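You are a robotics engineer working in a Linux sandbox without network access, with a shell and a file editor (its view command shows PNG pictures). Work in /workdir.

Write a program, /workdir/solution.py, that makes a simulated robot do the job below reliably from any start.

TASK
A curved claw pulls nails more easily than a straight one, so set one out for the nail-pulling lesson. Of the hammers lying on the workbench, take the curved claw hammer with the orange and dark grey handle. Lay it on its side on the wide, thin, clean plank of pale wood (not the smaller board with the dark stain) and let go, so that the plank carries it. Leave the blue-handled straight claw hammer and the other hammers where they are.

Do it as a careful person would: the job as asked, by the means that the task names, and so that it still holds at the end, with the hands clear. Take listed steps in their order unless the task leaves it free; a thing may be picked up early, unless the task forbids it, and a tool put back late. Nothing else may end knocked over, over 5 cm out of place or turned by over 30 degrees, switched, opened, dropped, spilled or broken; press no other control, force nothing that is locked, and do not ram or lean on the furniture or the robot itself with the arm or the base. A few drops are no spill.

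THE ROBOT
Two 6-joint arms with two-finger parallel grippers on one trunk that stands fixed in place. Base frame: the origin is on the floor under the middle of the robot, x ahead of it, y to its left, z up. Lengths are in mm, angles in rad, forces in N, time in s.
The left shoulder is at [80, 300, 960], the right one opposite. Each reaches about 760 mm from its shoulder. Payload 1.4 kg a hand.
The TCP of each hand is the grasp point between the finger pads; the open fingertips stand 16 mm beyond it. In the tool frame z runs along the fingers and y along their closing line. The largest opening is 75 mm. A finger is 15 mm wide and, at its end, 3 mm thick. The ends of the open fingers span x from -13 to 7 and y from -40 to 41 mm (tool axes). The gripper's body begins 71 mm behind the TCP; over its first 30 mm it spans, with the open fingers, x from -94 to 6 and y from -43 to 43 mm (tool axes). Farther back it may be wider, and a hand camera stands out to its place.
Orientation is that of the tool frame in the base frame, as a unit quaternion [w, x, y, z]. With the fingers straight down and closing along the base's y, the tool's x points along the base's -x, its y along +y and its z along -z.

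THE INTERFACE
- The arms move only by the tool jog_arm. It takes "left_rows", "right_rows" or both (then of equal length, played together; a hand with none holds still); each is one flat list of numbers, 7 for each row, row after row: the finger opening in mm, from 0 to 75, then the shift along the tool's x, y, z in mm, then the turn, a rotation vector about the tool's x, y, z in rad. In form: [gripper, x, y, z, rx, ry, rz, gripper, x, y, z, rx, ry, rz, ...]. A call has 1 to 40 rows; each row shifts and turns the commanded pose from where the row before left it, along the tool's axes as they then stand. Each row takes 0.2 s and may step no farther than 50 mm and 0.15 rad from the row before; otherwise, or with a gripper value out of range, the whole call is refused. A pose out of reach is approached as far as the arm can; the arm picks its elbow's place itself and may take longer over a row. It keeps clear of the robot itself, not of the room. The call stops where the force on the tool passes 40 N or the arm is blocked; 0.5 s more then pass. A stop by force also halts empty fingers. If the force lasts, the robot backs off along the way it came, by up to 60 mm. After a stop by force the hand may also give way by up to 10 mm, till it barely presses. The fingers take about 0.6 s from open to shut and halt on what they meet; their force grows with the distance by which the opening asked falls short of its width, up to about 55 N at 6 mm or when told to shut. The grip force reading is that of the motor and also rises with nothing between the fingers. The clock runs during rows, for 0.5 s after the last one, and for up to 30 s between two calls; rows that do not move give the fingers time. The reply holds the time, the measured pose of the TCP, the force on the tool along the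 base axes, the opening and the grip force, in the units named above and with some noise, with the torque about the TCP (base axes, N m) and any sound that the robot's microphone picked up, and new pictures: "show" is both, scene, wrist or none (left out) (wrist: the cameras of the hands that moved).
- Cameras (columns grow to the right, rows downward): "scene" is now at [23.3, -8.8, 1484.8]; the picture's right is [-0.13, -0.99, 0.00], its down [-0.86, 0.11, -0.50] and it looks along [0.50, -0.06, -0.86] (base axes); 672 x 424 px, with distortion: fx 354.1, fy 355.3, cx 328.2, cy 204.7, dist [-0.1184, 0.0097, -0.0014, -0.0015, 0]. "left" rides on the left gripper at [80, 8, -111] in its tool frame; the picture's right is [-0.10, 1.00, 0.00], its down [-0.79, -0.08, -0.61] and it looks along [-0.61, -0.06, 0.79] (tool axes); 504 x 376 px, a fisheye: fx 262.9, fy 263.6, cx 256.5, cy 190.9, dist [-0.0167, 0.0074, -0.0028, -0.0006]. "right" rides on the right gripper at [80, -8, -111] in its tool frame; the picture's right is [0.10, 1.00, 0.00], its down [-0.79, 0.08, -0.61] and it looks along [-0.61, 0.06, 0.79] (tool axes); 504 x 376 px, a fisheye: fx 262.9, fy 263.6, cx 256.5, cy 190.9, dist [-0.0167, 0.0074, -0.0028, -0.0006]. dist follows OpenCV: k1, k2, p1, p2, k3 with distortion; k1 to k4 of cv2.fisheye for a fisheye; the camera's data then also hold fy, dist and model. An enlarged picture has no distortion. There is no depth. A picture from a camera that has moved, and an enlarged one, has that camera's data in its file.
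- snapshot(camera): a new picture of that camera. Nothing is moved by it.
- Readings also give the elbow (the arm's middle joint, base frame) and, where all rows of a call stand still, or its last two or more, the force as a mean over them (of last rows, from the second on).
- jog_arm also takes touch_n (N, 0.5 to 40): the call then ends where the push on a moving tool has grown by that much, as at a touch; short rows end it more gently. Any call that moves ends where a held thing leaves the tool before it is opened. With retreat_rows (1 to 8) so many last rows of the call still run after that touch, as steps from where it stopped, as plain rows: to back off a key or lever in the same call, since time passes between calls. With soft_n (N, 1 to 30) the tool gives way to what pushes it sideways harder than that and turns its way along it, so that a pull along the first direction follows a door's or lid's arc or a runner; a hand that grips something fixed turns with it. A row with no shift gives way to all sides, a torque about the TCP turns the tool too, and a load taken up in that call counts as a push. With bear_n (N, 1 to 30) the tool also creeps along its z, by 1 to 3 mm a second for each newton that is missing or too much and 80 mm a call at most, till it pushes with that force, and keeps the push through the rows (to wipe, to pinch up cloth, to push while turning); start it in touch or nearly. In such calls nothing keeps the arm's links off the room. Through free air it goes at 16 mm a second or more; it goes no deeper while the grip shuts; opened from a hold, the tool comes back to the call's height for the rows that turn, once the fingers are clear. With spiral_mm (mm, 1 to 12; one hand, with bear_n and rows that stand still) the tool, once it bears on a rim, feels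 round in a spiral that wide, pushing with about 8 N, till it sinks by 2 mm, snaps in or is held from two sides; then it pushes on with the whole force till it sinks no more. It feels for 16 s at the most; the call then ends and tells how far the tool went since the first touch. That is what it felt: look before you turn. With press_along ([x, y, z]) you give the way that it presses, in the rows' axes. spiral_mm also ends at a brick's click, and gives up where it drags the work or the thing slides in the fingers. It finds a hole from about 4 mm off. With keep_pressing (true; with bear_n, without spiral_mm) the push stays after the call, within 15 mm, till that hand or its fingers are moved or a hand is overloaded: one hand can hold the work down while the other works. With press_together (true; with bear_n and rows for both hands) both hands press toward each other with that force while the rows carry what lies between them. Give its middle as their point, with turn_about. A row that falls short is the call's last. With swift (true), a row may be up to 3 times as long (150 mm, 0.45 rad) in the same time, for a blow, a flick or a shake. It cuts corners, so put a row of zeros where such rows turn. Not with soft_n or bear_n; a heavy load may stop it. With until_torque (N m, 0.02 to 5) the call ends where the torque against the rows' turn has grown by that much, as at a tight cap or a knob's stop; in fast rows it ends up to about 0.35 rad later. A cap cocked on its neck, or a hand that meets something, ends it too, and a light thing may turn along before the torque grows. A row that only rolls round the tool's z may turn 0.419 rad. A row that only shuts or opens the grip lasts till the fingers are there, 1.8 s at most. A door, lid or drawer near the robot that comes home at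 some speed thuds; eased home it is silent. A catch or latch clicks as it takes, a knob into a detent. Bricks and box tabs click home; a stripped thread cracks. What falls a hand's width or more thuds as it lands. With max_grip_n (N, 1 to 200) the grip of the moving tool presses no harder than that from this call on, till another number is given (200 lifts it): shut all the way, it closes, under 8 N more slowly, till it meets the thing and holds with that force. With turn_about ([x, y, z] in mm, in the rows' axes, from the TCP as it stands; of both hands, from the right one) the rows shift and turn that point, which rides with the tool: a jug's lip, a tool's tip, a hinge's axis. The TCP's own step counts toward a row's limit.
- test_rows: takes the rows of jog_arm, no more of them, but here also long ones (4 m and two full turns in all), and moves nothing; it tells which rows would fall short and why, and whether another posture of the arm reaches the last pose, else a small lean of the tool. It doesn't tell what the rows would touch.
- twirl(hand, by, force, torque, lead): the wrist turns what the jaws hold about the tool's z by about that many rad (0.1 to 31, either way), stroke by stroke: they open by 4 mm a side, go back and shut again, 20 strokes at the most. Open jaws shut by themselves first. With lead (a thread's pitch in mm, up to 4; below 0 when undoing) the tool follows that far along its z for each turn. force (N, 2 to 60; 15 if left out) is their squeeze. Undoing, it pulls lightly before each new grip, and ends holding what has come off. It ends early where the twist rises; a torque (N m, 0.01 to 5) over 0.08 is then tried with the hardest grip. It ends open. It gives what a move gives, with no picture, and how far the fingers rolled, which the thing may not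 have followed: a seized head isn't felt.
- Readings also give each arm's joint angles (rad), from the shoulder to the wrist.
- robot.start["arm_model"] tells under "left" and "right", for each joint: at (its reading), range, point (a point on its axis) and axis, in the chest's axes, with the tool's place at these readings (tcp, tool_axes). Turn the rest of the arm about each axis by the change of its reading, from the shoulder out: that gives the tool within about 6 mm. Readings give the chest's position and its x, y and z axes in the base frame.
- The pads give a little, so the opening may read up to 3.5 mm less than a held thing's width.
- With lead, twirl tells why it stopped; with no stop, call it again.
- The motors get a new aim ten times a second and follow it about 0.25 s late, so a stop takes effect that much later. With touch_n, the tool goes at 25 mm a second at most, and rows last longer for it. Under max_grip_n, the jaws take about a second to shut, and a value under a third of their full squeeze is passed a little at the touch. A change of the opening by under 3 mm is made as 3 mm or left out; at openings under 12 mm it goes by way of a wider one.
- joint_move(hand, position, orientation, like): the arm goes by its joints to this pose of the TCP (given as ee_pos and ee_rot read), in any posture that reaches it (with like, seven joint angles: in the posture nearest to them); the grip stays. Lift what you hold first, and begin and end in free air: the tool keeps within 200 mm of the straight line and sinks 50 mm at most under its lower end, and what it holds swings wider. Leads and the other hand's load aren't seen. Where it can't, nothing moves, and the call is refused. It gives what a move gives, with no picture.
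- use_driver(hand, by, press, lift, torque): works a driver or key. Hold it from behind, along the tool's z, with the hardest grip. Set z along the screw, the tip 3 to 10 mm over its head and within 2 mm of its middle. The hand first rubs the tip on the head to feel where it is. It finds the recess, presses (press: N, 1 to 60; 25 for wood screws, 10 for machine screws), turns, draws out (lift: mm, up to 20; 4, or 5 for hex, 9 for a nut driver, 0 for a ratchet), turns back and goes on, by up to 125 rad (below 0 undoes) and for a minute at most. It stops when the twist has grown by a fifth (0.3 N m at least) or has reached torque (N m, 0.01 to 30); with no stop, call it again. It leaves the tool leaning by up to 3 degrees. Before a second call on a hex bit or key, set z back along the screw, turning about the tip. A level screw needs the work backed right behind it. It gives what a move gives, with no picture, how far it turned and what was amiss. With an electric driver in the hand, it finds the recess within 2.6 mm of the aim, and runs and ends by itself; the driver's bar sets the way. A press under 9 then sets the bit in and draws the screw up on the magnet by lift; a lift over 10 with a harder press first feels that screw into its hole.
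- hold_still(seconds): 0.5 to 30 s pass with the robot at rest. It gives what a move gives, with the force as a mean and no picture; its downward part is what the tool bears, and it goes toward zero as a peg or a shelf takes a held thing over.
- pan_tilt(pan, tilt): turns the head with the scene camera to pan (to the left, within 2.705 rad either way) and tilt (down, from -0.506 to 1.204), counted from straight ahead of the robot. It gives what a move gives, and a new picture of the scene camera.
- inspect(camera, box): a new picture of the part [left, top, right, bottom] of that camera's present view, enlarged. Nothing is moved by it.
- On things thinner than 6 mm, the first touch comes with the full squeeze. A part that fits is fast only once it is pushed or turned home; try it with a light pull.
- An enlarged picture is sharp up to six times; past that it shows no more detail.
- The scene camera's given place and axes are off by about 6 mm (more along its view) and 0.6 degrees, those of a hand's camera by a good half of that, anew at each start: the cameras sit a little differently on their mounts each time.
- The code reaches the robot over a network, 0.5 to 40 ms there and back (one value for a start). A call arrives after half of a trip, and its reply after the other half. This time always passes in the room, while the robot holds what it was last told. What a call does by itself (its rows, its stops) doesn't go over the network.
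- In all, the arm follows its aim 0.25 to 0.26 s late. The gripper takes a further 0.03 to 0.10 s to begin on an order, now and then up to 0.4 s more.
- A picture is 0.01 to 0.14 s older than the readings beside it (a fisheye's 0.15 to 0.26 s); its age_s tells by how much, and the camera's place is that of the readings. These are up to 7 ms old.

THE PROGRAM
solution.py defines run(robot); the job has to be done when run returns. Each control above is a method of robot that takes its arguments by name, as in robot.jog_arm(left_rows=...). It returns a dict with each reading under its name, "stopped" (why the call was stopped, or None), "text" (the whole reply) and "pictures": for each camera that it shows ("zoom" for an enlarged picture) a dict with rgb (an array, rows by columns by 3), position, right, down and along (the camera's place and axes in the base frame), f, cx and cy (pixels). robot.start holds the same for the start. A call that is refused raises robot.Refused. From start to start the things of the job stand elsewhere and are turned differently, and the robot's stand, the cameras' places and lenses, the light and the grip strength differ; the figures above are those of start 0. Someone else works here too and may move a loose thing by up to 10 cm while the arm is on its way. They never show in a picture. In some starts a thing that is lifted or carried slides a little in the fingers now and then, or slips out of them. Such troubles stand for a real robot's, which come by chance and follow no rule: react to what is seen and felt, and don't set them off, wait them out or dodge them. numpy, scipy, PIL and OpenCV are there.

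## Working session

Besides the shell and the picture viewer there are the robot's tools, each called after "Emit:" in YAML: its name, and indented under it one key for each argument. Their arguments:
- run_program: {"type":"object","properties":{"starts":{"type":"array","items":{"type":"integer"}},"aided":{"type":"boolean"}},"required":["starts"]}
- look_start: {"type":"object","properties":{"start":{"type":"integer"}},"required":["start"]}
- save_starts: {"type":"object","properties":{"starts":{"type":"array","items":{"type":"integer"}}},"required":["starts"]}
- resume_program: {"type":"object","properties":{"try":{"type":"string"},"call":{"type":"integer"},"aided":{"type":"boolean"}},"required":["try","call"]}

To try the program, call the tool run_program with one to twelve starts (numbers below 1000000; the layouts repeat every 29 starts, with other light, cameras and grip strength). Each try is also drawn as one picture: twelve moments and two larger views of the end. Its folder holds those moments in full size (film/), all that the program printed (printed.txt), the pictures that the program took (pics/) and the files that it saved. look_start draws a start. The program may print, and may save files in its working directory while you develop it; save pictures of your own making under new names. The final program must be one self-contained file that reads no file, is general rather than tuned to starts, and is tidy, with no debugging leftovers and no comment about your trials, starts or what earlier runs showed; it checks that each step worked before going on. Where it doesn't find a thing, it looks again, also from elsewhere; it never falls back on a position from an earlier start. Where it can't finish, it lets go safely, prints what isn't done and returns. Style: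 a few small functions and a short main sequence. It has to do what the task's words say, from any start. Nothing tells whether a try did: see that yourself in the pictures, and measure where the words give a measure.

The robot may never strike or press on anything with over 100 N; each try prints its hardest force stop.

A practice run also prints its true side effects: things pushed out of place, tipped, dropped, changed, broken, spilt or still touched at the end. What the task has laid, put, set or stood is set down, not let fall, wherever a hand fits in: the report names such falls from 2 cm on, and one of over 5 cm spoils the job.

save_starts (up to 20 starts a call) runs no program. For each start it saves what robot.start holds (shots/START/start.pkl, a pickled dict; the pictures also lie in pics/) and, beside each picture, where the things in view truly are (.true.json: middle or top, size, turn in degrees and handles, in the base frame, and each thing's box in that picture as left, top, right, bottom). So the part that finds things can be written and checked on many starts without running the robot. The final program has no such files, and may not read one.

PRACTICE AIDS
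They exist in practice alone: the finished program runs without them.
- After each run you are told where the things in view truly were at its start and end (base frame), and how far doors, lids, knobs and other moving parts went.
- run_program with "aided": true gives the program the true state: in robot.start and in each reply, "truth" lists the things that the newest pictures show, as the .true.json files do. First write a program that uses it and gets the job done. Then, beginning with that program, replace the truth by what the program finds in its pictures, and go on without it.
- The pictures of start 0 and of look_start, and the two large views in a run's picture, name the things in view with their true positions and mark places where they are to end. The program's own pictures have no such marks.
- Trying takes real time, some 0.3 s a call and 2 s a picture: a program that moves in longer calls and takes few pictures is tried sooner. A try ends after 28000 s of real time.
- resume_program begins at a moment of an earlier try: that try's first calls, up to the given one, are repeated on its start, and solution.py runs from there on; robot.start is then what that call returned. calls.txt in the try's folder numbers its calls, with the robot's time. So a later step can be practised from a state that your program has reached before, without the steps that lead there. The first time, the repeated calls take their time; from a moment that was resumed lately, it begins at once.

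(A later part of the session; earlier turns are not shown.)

```bash
cd /workdir; python3 dev/ev.py 014; cut -c1-260 runs/014_start55/log.txt
```

```text
014_start30 true [-7. 69.] z905 t89 | seen [-10.2  76. ] gap 61 | plan [-1.5 63.7] gap 57 | r26.9 l26.9 l27.4 zmax 948 tilt 87..96 184s SHORT LOOKFAIL
014_start31 true [12. 74.] z905 t89 | seen [11.1 75.6] gap 195 | plan [20. 85.] gap 197 | r27.3 l27.0 zmax 932 tilt 87..90 125s LOOKFAIL
014_start33 true [ 2. 64.] z905 t89 | seen [ 0.8 61.5] gap 105 | plan [20. 80.] gap 81 | r26.8 l27.0 zmax 948 tilt 89..100 114s SHORT
014_start39 true [20. 80.] z905 t89 | seen [18.8 79.4] gap 137 | plan [20. 90.] gap 137 | r27.0 l27.4 zmax 936 tilt 89..91 105s
014_start40 true [-4. 54.] z905 t89 | seen [-3.5 53.1] gap 13 | plan [-2.5 52. ] gap 11 | r27.2 l26.9 zmax 939 tilt 88..91 110s
014_start55 true [13. 49.] z905 t89 | seen [13.7 46.9] gap 15 | plan [13.5 48.7] gap 17 | r27.7 l27.2 zmax 936 tilt 84..90 111s STOP
014_start62 true [11. 71.] z905 t89 | seen [10.1 68.7] gap 91 | plan [20. 85.] gap 75 | r27.3 l26.9 zmax 949 tilt 89..91 111s
014_start80 true [27. 85.] z905 t89 | seen [21.  80.9] gap 96 | plan [20. 85.] gap 86 | r27.5 l27.8 zmax 946 tilt 86..91 113s
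start  H [ 530.5 -181. ] z894 yaw 0 tilt 90 foot 878 P [614.0, 123.0] -16
  3.8 l to [ 225.  480. 1010.] [34.4 11.5  0. ] L0 err [-0.5 -1.1 -1.2] [ 0.4  0.2 -0.1] Fz -2.4 w 66.0   
  7.5 r to [ 225. -480. 1010.] [-34.4  11.5   0. ] L0 err [ 0.2  0.3 -1. ] [-0.   0.1  0. ] Fz -3.3 w 66.0   
  8.6 look  H [ 530.5 -181. ] z894 yaw 0 tilt 90 foot 878 P [614.0, 123.0] -16
    find_plank [610.8 128.8 163.6] fit 1.00
    survey hammer [ 526.2 -175.9    0.9] plank [610.8 128.8 163.6] margins [-300.9 -200.7] gap 22
    plan right 18 [445. -60. -10.] margins [-200.9 -128.3] gap 89
 16.0 r to [ 503. -182.  949.] [ 0.9 18.   0. ] L0 err [-0.9 -1.6  4.2] [ 0.3 -0.2 -0.5] Fz -1.9 w 66.0   
      snap right  H [ 530.5 -181. ] z894 yaw 0 tilt 90 foot 878 P [614.0, 123.0] -16
    line_up True [ -2.  -10.9   1.6] level 880.0
 17.6 r to [ 516.4 -188.9  930. ] [ 2.4 18.   0. ] L0 err [-2.8  0.5  5.9] [ 0.  -0.1 -0.2] Fz 0.5 w 66.0   
      snap right  H [ 530.5 -181. ] z894 yaw 0 tilt 90 foot 878 P [614.0, 123.0] -16
    line_up True [ -1.  -14.1   1.4] level 880.0
 19.0 r to [ 525.2 -190.   919. ] [ 2.2 18.   0. ] L0 err [-4.3  0.1  4.4] [-0.1  0.2 -0. ] Fz -2.4 w 66.0   
 21.5 r to [ 525.2 -190.   873. ] [ 2.2 18.   0. ] L0 err [-0.1  1.  20.2] [-0.1 -0.8  0.1] Fz 8.6 w 65.9   
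    line_up True [  0.1 -13.6   1.3] level 876.2
 23.5 r to [ 526.2 -189.5  905.2] [ 2.1 18.   0. ] L0 err [-0.8  0.8  2.4] [-0.1 -0.2  0.2] Fz -1.4 w 66.0   
 24.8 r to [ 526.2 -189.5  897.7] [ 2.1 18.   0. ] L0 err [-0.3  0.4  6.8] [-0.1 -0.3  0.2] Fz 1.0 w 66.0   
 26.2 r to [ 526.5 -189.7  890.9] [ 2.1 18.   0. ] L0 err [0.8 1.  9.4] [-0.1 -0.6  0.2] Fz 2.2 w 66.0   
 27.5 r to [ 525.7 -190.2  888.3] [ 2.1 18.   0. ] L0 err [1.  1.2 8.5] [-0.1 -0.6  0.2] Fz 2.7 w 66.0   
 28.6 r to [ 525.7 -190.2  888.3] [ 2.1 18.   0. ] L0 err [0.8 2.  6.9] [ 0.2 -0.6  0.2] Fz 3.1 w 27.7   H [ 530.5 -182. ] z894 yaw 0 tilt 90 foot 878 P [614.0, 123.0] -16 
 31.1 r to [ 526.2 -189.5  901.2] [ 2.1 18.   0. ] L7 err [-2.2  0.6 -0.8] [-0.   0.3  0.2] Fz -8.1 w 27.7   H [ 526.5 -184. ] z896 yaw 0 tilt 89 foot 878 P [614.0, 123.0] -16 
    plan right 18 [445. -60. -10.] margins [-200.9 -128.3] gap 89
 33.1 r to [ 503.1 -195.6  935.2] [ 2.1 18.   0. ] L7 err [ 0.9  1.4 -5.2] [-0.2  0.7  0.3] Fz -6.3 w 27.7   H [ 507.5 -189. ] z925 yaw 0 tilt 88 foot 906 P [614.0, 123.0] -16 
 36.9 r to [434.9 -79.9 935.2] [-8.7 18.   0. ] L7 err [-2.6 -2.3 -3.8] [-0.   1.1  0.5] Fz -8.8 w 26.9   H [432.1 -76.5] z914 yaw -11 tilt 84 foot 881 P [614.0, 123.0] -16 
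      snap scene  H [432.1 -76.5] z914 yaw -11 tilt 84 foot 881 P [614.0, 123.0] -16
    find_plank [610.9 128.9 163.7] fit 1.00
 39.0 r to [445.1 -73.6 909.2] [-8.7 18.   0. ] L7 err [-1.2 -1.7 10. ] [ 0.4 -0.4  0.2] Fz -4.8 w 26.9   H [444.1 -69.5] z905 yaw -11 tilt 86 foot 876 P [614.0, 123.0] -16 
 40.5 r to [445.9 -72.4 899.2] [-8.7 18.   0. ] L7 err [ 1.7 -0.3 12.8] [ 0.5 -1.   0.1] Fz -3.7 w 26.9   H [448.1 -67.5] z901 yaw -11 tilt 87 foot 876 P [614.0, 123.0] -16 
 41.9 r to [444.1 -73.  896.4] [-8.7 18.   0. ] L7 err [ 3.1  0.4 11.2] [ 0.5 -1.1  0.1] Fz -3.3 w 26.9   H [448.1 -67.5] z898 yaw -11 tilt 88 foot 876 P [614.0, 123.0] -16 
 43.2 r to [442.6 -73.7 898. ] [-8.7 18.   0. ] L7 err [4.4 0.8 7.6] [ 0.5 -1.2  0.1] Fz -4.3 w 26.9   H [448.1 -67.5] z897 yaw -11 tilt 89 foot 876 P [614.0, 123.0] -16 
 44.7 r to [442.6 -73.7 884. ] [-8.7 18.   0. ] L7 err [ 4.6  0.4 18. ] [ 0.3 -1.3  0.1] Fz 1.9 w 26.9   H [448.1 -67.5] z895 yaw -11 tilt 90 foot 877 P [614.0, 123.0] -16 
 47.7 r to [442.6 -73.7 874. ] [-8.7 18.   0. ] L0 err [ 4.   0.2 25.4] [ 0.1 -2.6  0.4] Fz 9.3 w 26.9   H [448.1 -66.5] z894 yaw -11 tilt 90 foot 878 P [614.0, 123.0] -16 
 48.5 r to [442.6 -73.7 874. ] [-8.7 18.   0. ] L0 err [ 3.2  4.  21.6] [ 0.5 -2.6  0.5] Fz 2.0 w 52.0 stopped in row 1 (right hand): the force on the tool passed its limit at 40 N (the readings are from after the stop); the commanded pose is now the measured 
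 49.6 r to [445.8 -69.7 895.6] [-8.2 20.5  0.9] L0 err [-0.6 -0.7 -0.1] [0.  0.2 0. ] Fz -0.3 w 66.0   
 52.0 r to [424.9 -83.2 961. ] [-8.2 20.5  0.9] L0 err [-1.6 -1.4 -8.7] [-0.7  1.3 -0.1] Fz -2.4 w 66.0   
 57.1 r to [ 225. -480. 1010.] [-34.4  11.5   0. ] L0 err [-2.4  0.1  2.5] [-0.5  0.7 -0.3] Fz -2.3 w 66.0   
 58.1 look  H [448.1 -66.5] z894 yaw -11 tilt 90 foot 878 P [614.0, 123.0] -16
    find_plank [611.1 129.  163.6] fit 1.00
    survey hammer [443.5 -62.7 -10.3] plank [611.1 129.  163.6] margins [-204. -132.] gap 91
    plan left 30 [576.1 134.1 -41.4] margins [13.5 48.7] gap 17
 67.6 l to [426.  -46.2 949. ] [-10.3  30.    0. ] L0 err [-0.3  2.5  4.9] [-0.8  0.   0.4] Fz -2.8 w 66.0   
      snap left  H [448.1 -66.5] z894 yaw -11 tilt 90 foot 878 P [614.0, 123.0] -16
    line_up True [ 0.5 -2.7 -1.6] level 880.0
 69.3 l to [438.2 -59.9 930. ] [-11.9  30.    0. ] L0 err [-1.5  5.2  4.4] [-0.1  0.2  0.7] Fz -2.2 w 66.0   
      snap left  H [448.1 -66.5] z894 yaw -11 tilt 90 foot 878 P [614.0, 123.0] -16
    line_up True [ 1.1 -3.2 -2.3] level 880.0
 70.7 l to [444.5 -65.9 919. ] [-12.5  30.    0. ] L0 err [-0.7  4.5  3.5] [ 0.2 -0.1  0.3] Fz -3.2 w 66.0   
 73.2 l to [444.5 -65.9 873. ] [-12.5  30.    0. ] L0 err [ 2.5  1.5 24.9] [-0.2 -1.8  0.3] Fz 8.9 w 66.1   
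    line_up True [ 2.1 -3.3 -2.2] level 880.9
 75.2 l to [445.6 -66.  909.9] [-12.5  30.    0. ] L0 err [0.7 1.3 4.5] [ 0.2 -0.7  0.1] Fz -1.7 w 66.0   
 76.5 l to [445.6 -66.  902.4] [-12.5  30.    0. ] L0 err [1.1 0.5 7.8] [-0.1 -0.7  0. ] Fz 1.7 w 66.0   
 77.8 l to [444.7 -66.3 894.6] [-12.5  30.    0. ] L0 err [1.8 0.4 9.5] [-0.2 -0.8 -0. ] Fz 0.5 w 66.0   
 79.2 l to [444.7 -66.3 894.6] [-12.5  30.    0. ] L0 err [1.4 1.1 8.8] [-0.  -0.6 -0.1] Fz 2.0 w 27.2   H [447.1 -67.5] z894 yaw -11 tilt 90 foot 878 P [614.0, 123.0] -16 
 81.7 l to [445.6 -66.  909.4] [-12.5  30.    0. ] L7 err [0.8 1.4 2.4] [ 0.2 -0.2  0.2] Fz -8.0 w 27.2   H [447.1 -66.5] z900 yaw -11 tilt 89 foot 883 P [614.0, 123.0] -16 
    plan left 30 [576.1 134.1 -41.4] margins [13.5 48.7] gap 17
 83.7 l to [428.1 -49.5 943.4] [-12.5  30.    0. ] L7 err [ 4.9 -2.5 -5.6] [ 0.4 -0.1 -0. ] Fz -4.6 w 27.2   H [434.1 -53.5] z925 yaw -11 tilt 89 foot 907 P [614.0, 123.0] -16 
 89.7 l to [566.8 134.5 943.4] [-43.6  30.    0. ] L7 err [ 0.7 -0.1  5.4] [ 0.  -0.3  0.6] Fz -9.1 w 26.9   H [565.7 131.7] z936 yaw -41 tilt 89 foot 917 P [614.0, 123.0] -16 
      snap scene  H [565.7 131.7] z936 yaw -41 tilt 89 foot 917 P [614.0, 123.0] -16
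    find_plank [609.1 129.2 163.9] fit 0.61
 91.6 l to [578.2 130.8 929.4] [-43.6  30.    0. ] L7 err [-0.4  1.   5.3] [0.2 0.  0.6] Fz -11.2 w 26.9   H [576.7 128.7] z921 yaw -41 tilt 88 foot 901 P [614.0, 123.0] -16 
 92.9 l to [578.4 130.1 924.1] [-43.6  30.    0. ] L7 err [ 1.9  1.  10.4] [-0.1 -0.5  0.5] Fz -3.1 w 26.9   H [578.7 128.7] z922 yaw -41 tilt 89 foot 903 P [614.0, 123.0] -16 
 94.3 l to [577.  129.9 919. ] [-43.6  30.    0. ] L7 err [2.5 1.  6.3] [ 0.1 -0.1  0.5] Fz -4.8 w 26.9   H [577.7 128.7] z912 yaw -41 tilt 89 foot 892 P [614.0, 123.0] -16 
 95.6 l to [576.  129.8 923.1] [-43.6  30.    0. ] L7 err [3.4 0.9 2.3] [-0.  -0.   0.5] Fz -7.0 w 26.9   H [577.7 128.7] z912 yaw -41 tilt 89 foot 892 P [614.0, 123.0] -16 
 97.2 l to [576.  129.8 909.1] [-43.6  30.    0. ] L7 err [5.  0.4 8.4] [-0.  -0.4  0.5] Fz -1.5 w 26.9   H [579.7 127.7] z905 yaw -41 tilt 89 foot 888 P [614.0, 123.0] -16 
100.1 l to [576.  129.8 899.1] [-43.6  30.    0. ] L0 err [ 3.4 -0.3 16.2] [-0.4 -1.5  0.3] Fz 2.8 w 26.9   H [579.7 127.7] z905 yaw -41 tilt 89 foot 889 P [614.0, 123.0] -16 
101.4 l to [576.  129.8 899.1] [-43.6  30.    0. ] L0 err [ 1.8  0.6 13.1] [-0.2 -1.   0.2] Fz 1.0 w 66.0   
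103.8 l to [555.  137.8 961. ] [-43.6  30.    0. ] L0 err [ 0.5  0.6 -8.8] [0.5 1.1 0.1] Fz -0.9 w 66.0   
110.3 l to [ 225.  480. 1010.] [34.4 11.5  0. ] L0 err [-0.1 -0.9  1.7] [ 0.2 -0.  -0.2] Fz -1.6 w 66.0   
111.3 look  H [579.7 127.7] z905 yaw -41 tilt 89 foot 889 P [614.0, 123.0] -16
    find_plank [611.  128.7 164.1] fit 0.81
    survey hammer [575.3 131.6 -40.7] plank [611.  128.7 164.1] margins [13.7 46.9] gap 15
```

```bash
cd /workdir; cut -c1-230 runs/014_start30/log.txt | sed -n '28,200p'
```

```text
 39.7 r to [517.  -73.8 903.3] [-23.8  36.    0. ] L7 err [-0.1  0.5  9.7] [ 0.5 -0.2  0.2] Fz -4.4 w 26.9   H [511.2 -67. ] z908 yaw -21 tilt 89 foot 889 P [636.0, 190.0] -101 
 41.1 r to [516.4 -74.5 899. ] [-23.8  36.    0. ] L7 err [ 1.7  1.8 10.6] [ 0.6 -0.4  0.1] Fz -3.9 w 26.9   H [513.2 -66. ] z905 yaw -21 tilt 89 foot 886 P [636.0, 190.0] -101 
 42.6 r to [516.4 -74.5 885. ] [-23.8  36.    0. ] L7 err [ 2.7  1.7 13.7] [ 0.6 -0.7  0.3] Fz -2.1 w 26.9   H [513.2 -66. ] z895 yaw -21 tilt 89 foot 877 P [636.0, 190.0] -101 
 45.5 r to [516.4 -74.5 875. ] [-23.8  36.    0. ] L0 err [ 2.7  0.8 21.3] [-0.7 -1.5  0.7] Fz 6.6 w 26.9   H [513.7 -66.4] z894 yaw -20 tilt 90 foot 878 P [636.0, 190.0] -101 
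 46.6 r to [516.4 -74.5 875. ] [-23.8  36.    0. ] L0 err [ 1.7  0.1 16. ] [-0.2 -0.8  0.3] Fz 4.9 w 66.1   
 49.4 r to [496.8 -85.5 961. ] [-23.8  36.    0. ] L0 err [ 0.9 -1.5 -7.1] [-0.8  0.6 -0. ] Fz -3.3 w 65.8   
 54.8 r to [ 225. -480. 1010.] [-34.4  11.5   0. ] L0 err [-1.6  0.7 -0.3] [-0.2 -0.2 -0.1] Fz -4.4 w 65.8   
 55.8 look  H [513.7 -65.4] z894 yaw -20 tilt 90 foot 878 P [636.0, 190.0] -101
    find_plank [643.3 199.2  78.7] fit 1.00
    survey hammer [518.7 -62.3 -19.1] plank [643.3 199.2  78.7] margins [-197.5 -152.5] gap 81
    plan left 41 [633.5 175.6  48.7] margins [-0.1 52. ] gap 19
 65.5 l to [499.9 -47.4 949. ] [-19.1  41.    0. ] L0 err [2.2 4.9 5.6] [-0.3 -0.5  0.9] Fz -1.6 w 66.1   
      snap left  H [513.7 -65.4] z894 yaw -20 tilt 90 foot 878 P [636.0, 190.0] -101
    line_up False [0. 0. 0.] level 880.0
 67.3 l to [483.1 -27.8 961. ] [-19.1  41.    0. ] L0 err [ 3.   1.8 -3.2] [0.5 0.4 0.8] Fz 1.2 w 66.1   
 74.1 l to [ 225.  480. 1010.] [34.4 11.5  0. ] L0 err [0.8 0.7 1.7] [0.3 0.1 0. ] Fz -2.0 w 66.1   
 75.1 look  H [513.7 -65.4] z894 yaw -20 tilt 90 foot 878 P [636.0, 190.0] -101
    find_plank [643.5 199.1  78.5] fit 1.00
    survey hammer [518.7 -62.4 -19.1] plank [643.5 199.1  78.5] margins [-197.9 -152.5] gap 81
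    plan left 41 [633.6 175.6  48.5] margins [-0.1 52. ] gap 19
 84.8 l to [499.9 -47.5 949. ] [-19.1  41.    0. ] L0 err [1.6 3.3 6.3] [-0.3 -0.4  0.6] Fz -1.0 w 66.1   
      snap left  H [513.7 -65.4] z894 yaw -20 tilt 90 foot 878 P [636.0, 190.0] -101
    line_up True [  4.4 -21.4  -1. ] level 880.0
 86.4 l to [516.8 -78.9 930. ] [-20.  41.   0.] L0 err [2.9 2.7 9.4] [-0.5 -0.5  0.1] Fz -1.5 w 66.1   
      snap left  H [513.7 -65.4] z894 yaw -20 tilt 90 foot 878 P [636.0, 190.0] -101
    line_up True [  2.7 -21.3  -0.6] level 880.0
 87.8 l to [521.4 -83.7 919. ] [-19.7  41.    0. ] L0 err [ 2.2  2.3 12.3] [-0.8 -0.9 -0.2] Fz 1.0 w 66.1   
 90.3 l to [521.4 -83.7 873. ] [-19.7  41.    0. ] L0 err [ 3.7  2.6 34.7] [-0.5 -2.2  0.9] Fz 10.3 w 66.1   
    line_up True [ -6.3 -15.6  -0.4] level 890.7
 92.5 l to [512.5 -77.9 919.7] [-19.5  41.    0. ] L0 err [ 1.6  2.4 -8.3] [ 0.9  0.2 -0.1] Fz -2.0 w 66.1   
 93.8 l to [512.5 -77.9 912.2] [-19.5  41.    0. ] L0 err [ 2.2  2.2 -2.4] [ 0.6  0.2 -0.2] Fz 1.3 w 66.1   
 95.1 l to [510.9 -79.5 914.6] [-19.5  41.    0. ] L0 err [ 2.4  2.6 -4.4] [ 0.6  0.2 -0.2] Fz -0.6 w 66.1   
 96.4 l to [510.3 -80.2 916.6] [-19.5  41.    0. ] L0 err [ 2.3  2.8 -6. ] [ 0.6  0.3 -0.1] Fz -2.0 w 66.1   
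 97.8 l to [510.3 -80.2 916.6] [-19.5  41.    0. ] L0 err [ 1.   1.5 -5.4] [ 0.4  0.5 -0. ] Fz -0.2 w 26.9   H [512.7 -64.4] z894 yaw -20 tilt 90 foot 878 P [636.0, 190.0] -101 
100.1 l to [512.5 -77.9 917.2] [-19.5  41.    0. ] L7 err [ 5.  -1.9  6. ] [-0.4 -0.9  0.2] Fz -9.0 w 26.9   H [517.7 -67.4] z906 yaw -20 tilt 91 foot 888 P [636.0, 190.0] -101 
    plan left 41 [633.6 175.6  48.5] margins [-0.1 52. ] gap 19
102.1 l to [493.6 -63.1 951.2] [-19.5  41.    0. ] L7 err [ 7.9 -3.5 -2.7] [-0.6 -1.   0.2] Fz -5.7 w 26.9   H [501.7 -54.4] z931 yaw -20 tilt 91 foot 912 P [636.0, 190.0] -101 
110.0 l to [615.6 162.6 951.2] [48.1 41.  -9.7] L7 err [ 4.  -1.9 11.3] [-0.1 -1.6 -0.8] Fz -8.8 w 26.0   H [614.  159.7] z938 yaw 47 tilt 91 foot 912 P [636.0, 190.0] -101 
      snap scene  H [614.  159.7] z938 yaw 47 tilt 91 foot 912 P [636.0, 190.0] -101
    find_plank [642.4 197.1  78.8] fit 0.52
111.8 l to [623.4 161.  937.2] [48.1 41.  -9.7] L7 err [ 4.4 -1.7 10.4] [-0.1 -1.5 -0.6] Fz -9.0 w 26.0   H [622.  158.7] z923 yaw 47 tilt 91 foot 897 P [636.0, 190.0] -101 
113.3 l to [627.  160.5 926.8] [48.1 41.  -9.7] L7 err [ 3.9 -2.  14.2] [-0.  -1.6 -0.6] Fz -3.2 w 26.0   H [624.  158.7] z915 yaw 47 tilt 90 foot 890 P [636.0, 190.0] -101 
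114.7 l to [624.4 161.6 923. ] [48.1 41.  -9.7] L7 err [ 6.2 -3.  15.2] [-0.1 -1.9 -0.6] Fz 0.3 w 26.0   H [625.  157.7] z909 yaw 47 tilt 87 foot 877 P [636.0, 190.0] -101 
116.1 l to [622.1 162.6 922.2] [48.1 41.  -9.7] L7 err [ 7.7 -3.2 16.1] [-0.4 -2.6 -0.6] Fz 0.9 w 26.0   H [625.  157.7] z909 yaw 47 tilt 87 foot 876 P [636.0, 190.0] -101 
117.7 l to [622.1 162.6 908.2] [48.1 41.  -9.7] L7 err [ 7.3 -3.4 29. ] [-0.2 -2.9 -0.5] Fz 0.9 w 26.0   H [625.  157.7] z909 yaw 47 tilt 87 foot 876 P [636.0, 190.0] -101 
120.6 l to [622.1 162.6 898.2] [48.1 41.  -9.7] L0 err [ 6.3 -3.8 36.1] [-0.2 -4.1 -0.5] Fz 10.3 w 26.3   H [626.  157.7] z909 yaw 47 tilt 87 foot 876 P [636.0, 190.0] -101 
122.3 l to [622.1 162.6 898.2] [48.1 41.  -9.7] L0 err [ 5.9 -4.5 38.1] [-0.1 -4.2 -0.7] Fz 1.2 w 66.1   ["left hand out of reach, approached as far as the arm can: row 1 (row 1: the arm can't take that pose from this posture; sho
124.1 l to [604.6 163.3 961. ] [ 46.9  43.9 -12.9] L0 err [  4.    2.8 -32.8] [-0.2 -1.9  0. ] Fz 0.5 w 66.1   
129.6 l to [ 225.  480. 1010.] [34.4 11.5  0. ] L0 err [ -4.5   5.1 -35.2] [ 0.2 -0.   0.1] Fz -1.8 w 66.1   
130.6 look  H [583.9 195.4] z905 yaw 31 tilt 90 foot 883 P [636.0, 190.0] -101
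    find_plank [643.2 199.4  78.7] fit 0.83
    survey hammer [593.8 206.8  30.8] plank [643.2 199.4  78.7] margins [-52.5  76.1] gap 15
    plan left 41 [633.4 175.8  48.7] margins [-0.1 52. ] gap 19
138.2 l to [570.1 210.9 961. ] [30.8 41.   0. ] L0 err [-1.4  3.1  3.6] [-0.6 -0.1 -0.4] Fz -3.1 w 66.1   
      snap left  H [583.9 195.4] z905 yaw 31 tilt 90 foot 883 P [636.0, 190.0] -101
    line_up True [ 4.1 -9.9 -1.7] level 892.0
139.8 l to [590.  198.2 942. ] [29.1 41.   0. ] L0 err [-0.4  1.9  4.9] [-0.2 -0.3  0.1] Fz -1.8 w 66.1   
      snap left  H [583.9 195.4] z905 yaw 31 tilt 90 foot 883 P [636.0, 190.0] -101
    line_up True [  3.  -10.4  -0.9] level 892.0
141.2 l to [596.7 196.4 931. ] [29.9 41.   0. ] L0 err [-0.6  1.8  4.9] [-0.3 -0.3 -0.1] Fz -0.6 w 66.1   
143.8 l to [596.7 196.4 885. ] [29.9 41.   0. ] L0 err [ 8.1  2.5 32.3] [ 1.2 -3.5  0.6] Fz 8.4 w 66.1   
    line_up True [-12.3 -16.8  -0.6] level 900.3
146.0 l to [581.5 190.  929.3] [30.2 41.   0. ] L0 err [ 1.7  5.3 -9.2] [ 0.9  0.8 -0. ] Fz -0.8 w 66.1   
147.3 l to [581.5 190.  921.8] [30.2 41.   0. ] L0 err [ 1.5  3.5 -2. ] [ 0.5  0.5 -0. ] Fz 1.8 w 66.1   
148.6 l to [580.4 187.5 923.8] [30.2 41.   0. ] L0 err [ 2.   2.7 -4.3] [ 0.4  0.5 -0.2] Fz -0.1 w 66.1   
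149.9 l to [579.7 187.3 926.1] [30.2 41.   0. ] L0 err [ 2.3  2.9 -6.6] [ 0.4  0.5 -0.2] Fz -0.3 w 66.1   
151.2 l to [579.4 187.2 928.4] [30.2 41.   0. ] L0 err [ 0.2  3.1 -8.7] [ 0.5  1.  -0.1] Fz -3.1 w 66.1   
152.6 l to [579.4 187.2 928.4] [30.2 41.   0. ] L0 err [ 0.7  1.6 -8.4] [ 0.2  0.8 -0.1] Fz -0.3 w 27.4   H [582.1 197.8] z905 yaw 30 tilt 90 foot 881 P [636.0, 190.0] -101 
154.9 l to [581.5 190.  926. ] [30.2 41.   0. ] L7 err [ 1.6  0.2 -2.9] [ 0.3 -0.  -0.2] Fz -3.6 w 27.4   H [584.1 196.8] z907 yaw 30 tilt 90 foot 883 P [636.0, 190.0] -101 
    plan left 41 [642.2 245.5 -76.3] margins [-1.5 63.7] gap 57
156.9 l to [557.8 194.1 948. ] [30.2 41.   0. ] L7 err [ 7.9 -0.2 -4.4] [ 0.1 -0.2 -0.3] Fz -6.1 w 27.4   H [567.1 201.8] z927 yaw 30 tilt 90 foot 903 P [636.0, 190.0] -101 
163.8 l to [614.  230.3 948. ] [-76.9  41.    9.7] L7 err [ 2.9 -0.5  2.9] [ 0.6 -0.4  0.7] Fz -9.4 w 27.4   H [612.1 232.9] z948 yaw -76 tilt 96 foot 912 P [636.0, 190.0] -101 
      snap scene  H [612.1 232.9] z948 yaw -76 tilt 96 foot 912 P [636.0, 190.0] -101
    find_plank [642.7 198.   78. ] fit 0.53
165.5 l to [620.  229.9 934. ] [-76.9  41.    9.7] L7 err [ 2.5 -0.1  6.7] [ 0.6 -0.4  0.7] Fz -8.4 w 27.4   H [617.1 232.9] z940 yaw -76 tilt 96 foot 905 P [636.0, 190.0] -101 
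166.8 l to [623.2 229.3 927.3] [-76.9  41.    9.7] L7 err [3.9 0.5 8.8] [ 0.5 -0.9  0.6] Fz -8.4 w 27.4   H [621.1 232.9] z936 yaw -76 tilt 96 foot 901 P [636.0, 190.0] -101 
168.2 l to [625.1 228.5 925.2] [-76.9  41.    9.7] L7 err [4.9 1.2 7.2] [ 0.5 -1.   0.7] Fz -7.8 w 27.4   H [623.1 232.9] z931 yaw -76 tilt 96 foot 896 P [636.0, 190.0] -101 
169.7 l to [625.1 228.5 911.2] [-76.9  41.    9.7] L7 err [8.7 0.2 6.1] [ 0.3 -1.5  0.5] Fz -0.4 w 27.7   H [629.6 231.6] z905 yaw -75 tilt 89 foot 889 P [636.0, 190.0] -101 
172.6 l to [625.1 228.5 901.2] [-76.9  41.    9.7] L0 err [ 4.3 -0.2 12.2] [-0.2 -1.5 -0. ] Fz -1.0 w 27.7   H [629.1 231.9] z905 yaw -76 tilt 89 foot 889 P [636.0, 190.0] -101 
173.9 l to [625.1 228.5 901.2] [-76.9  41.    9.7] L0 err [12.6  0.2 15.4] [-0.3 -4.   0.1] Fz 4.2 w 65.5   
176.3 l to [607.8 231.6 961. ] [-76.9  41.    9.7] L0 err [-1.  -1.1 -2.1] [-0.5  0.3  0.1] Fz -0.4 w 65.5   
183.4 l to [ 225.  480. 1010.] [34.4 11.5  0. ] L0 err [ 0.8  0.  -0.5] [ 0.1  0.2 -0.6] Fz -1.6 w 65.5   
184.4 look  H [628.1 231.9] z905 yaw -76 tilt 89 foot 889 P [636.0, 190.0] -101
    find_plank [643.  199.7  78.9] fit 0.69
    survey hammer [631.6 245.2 -77.8] plank [643.  199.7  78.9] margins [-10.2  76. ] gap 61
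```

```bash
cd /workdir; python3 - <<'E'
import pickle,glob
for d in sorted(glob.glob('runs/01[0-4]_start*')):
    L=pickle.load(open(d+'/log.pkl','rb'))
    for n,w,l,r in L:
        if 'out of reach' in r['text']:
            print(d,r['clock'],r['stopped'],[x for x in r['text'].split('\n') if 'reach' in x], r[n+'_joint angles'])
E
cut -c1-230 runs/014_start33/log.txt | sed -n '52,200p'
```

```text
runs/011_start10 64.6 None ['left hand out of reach, approached as far as the arm can: row 2 (row 2: joint 4 at its end (1 is at the shoulder); short by 7.0 mm and 0.0 rad)'] [0.726, 1.045, 0.0, 0.398, 1.276, 1.723, 0.792]
runs/011_start10 68.3 None ['left hand out of reach, approached as far as the arm can: row 16 (row 16: joint 4 at its end (1 is at the shoulder); short by 11.0 mm and 0.017 rad)'] [0.199, 0.002, 0.0, 1.527, 1.506, 1.785, 0.543]
runs/014_start30 122.3 None ["left hand out of reach, approached as far as the arm can: row 1 (row 1: the arm can't take that pose from this posture; short by 0.0 mm and 0.07 rad)"] [0.354, 0.918, 0.0, 0.789, 0.899, 2.185, 1.089]
runs/014_start33 102.1 None ["left hand out of reach, approached as far as the arm can: row 1 (row 1: the arm can't take that pose from this posture; short by 0.0 mm and 0.07 rad)"] [0.187, 0.826, 0.0, 0.965, 0.84, 0.967, -0.869]
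 78.3 l to [ 462.1 -110.7  913.4] [-20.6  41.    0. ] L0 err [ 1.3  4.2 -3.1] [0.4 0.6 0.1] Fz 0.9 w 27.0   H [464.7 -95.4] z894 yaw -20 tilt 90 foot 878 P [623.0, 107.0] 113 
 80.6 l to [ 463.9 -108.1  916.3] [-20.6  41.    0. ] L7 err [4.1 0.2 2.3] [-0.3 -0.2  0.3] Fz -7.7 w 27.0   H [467.7 -97.4] z901 yaw -20 tilt 90 foot 885 P [623.0, 107.0] 113 
    plan left 41 [601.3 133.3 -66.8] margins [20. 80.] gap 81
 82.6 l to [446.8 -91.2 950.3] [-20.6  41.    0. ] L7 err [ 8.2 -3.6  0.2] [-0.6 -0.6  0.2] Fz -5.1 w 27.0   H [454.7 -84.4] z933 yaw -20 tilt 91 foot 916 P [623.0, 107.0] 113 
 89.8 l to [581.8 135.8 950.3] [-68.2  41.    0. ] L7 err [ 4.7 -0.3 11.5] [-0.4 -1.4  0.4] Fz -7.8 w 25.6   H [578.2 149.6] z948 yaw -67 tilt 100 foot 902 P [623.0, 107.0] 113 
      snap scene  H [578.2 149.6] z948 yaw -67 tilt 100 foot 902 P [623.0, 107.0] 113
    find_plank [627.9  94.9 113.3] fit 0.69
 91.7 l to [593.3 132.3 936.3] [-68.2  41.    0. ] L7 err [ 5.4  0.8 13. ] [-0.4 -1.7  0.2] Fz -9.0 w 25.6   H [591.6 148.2] z936 yaw -68 tilt 100 foot 889 P [623.0, 107.0] 113 
 93.2 l to [589.5 131.7 923.3] [-68.2  41.    0. ] L7 err [11.1 -0.9 11.6] [-0.7 -2.5 -0.2] Fz -1.9 w 25.6   H [593.6 144.2] z909 yaw -68 tilt 91 foot 891 P [623.0, 107.0] 113 
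 94.5 l to [584.4 132.7 924.7] [-68.2  41.    0. ] L7 err [14.1 -1.7 10.4] [-0.7 -3.  -0.2] Fz -3.0 w 25.6   H [591.6 145.2] z909 yaw -68 tilt 91 foot 891 P [623.0, 107.0] 113 
 95.8 l to [580.7 133.6 925.9] [-68.2  41.    0. ] L7 err [12.8 -1.5  8.3] [-0.7 -2.8 -0.4] Fz -2.6 w 25.6   H [586.6 146.2] z908 yaw -68 tilt 91 foot 891 P [623.0, 107.0] 113 
 97.4 l to [580.7 133.6 911.9] [-68.2  41.    0. ] L7 err [12.6 -1.8 19.7] [-0.9 -3.4 -0.5] Fz 1.7 w 25.6   H [586.6 145.2] z905 yaw -68 tilt 89 foot 889 P [623.0, 107.0] 113 
100.3 l to [580.7 133.6 901.9] [-68.2  41.    0. ] L0 err [11.2 -2.6 27.2] [-1.6 -3.9 -0.4] Fz 6.0 w 25.6   H [586.6 145.2] z905 yaw -68 tilt 89 foot 888 P [623.0, 107.0] 113 
102.1 l to [580.7 133.6 901.9] [-68.2  41.    0. ] L0 err [11.6 -2.2 28.2] [-1.7 -4.  -0.4] Fz -0.8 w 65.5   ["left hand out of reach, approached as far as the arm can: row 1 (row 1: the arm can't take that pose from this posture;
104.0 l to [569.4 138.5 961. ] [-68.5  44.    3.1] L0 err [ -6.2   1.3 -31.9] [ 0.  -0.  -0.1] Fz -0.3 w 65.7   
111.1 l to [ 225.  480. 1010.] [34.4 11.5  0. ] L0 err [-10.6   2.5 -25.3] [-0.1 -0.2 -0.2] Fz -0.4 w 65.5   
112.6 l to [ 225.  480. 1010.] [34.4 11.5  0. ] L0 err [ 0.   1.9 -0.2] [-0.1 -0.1 -0.1] Fz -2.4 w 65.5   
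113.6 look  H [573.8 152. ] z905 yaw -66 tilt 89 foot 889 P [623.0, 107.0] 113
    find_plank [628.3  95.8 112.9] fit 0.71
    survey hammer [576.9 142.8 -66.7] plank [628.3  95.8 112.9] margins [ 0.8 61.5] gap 105
```

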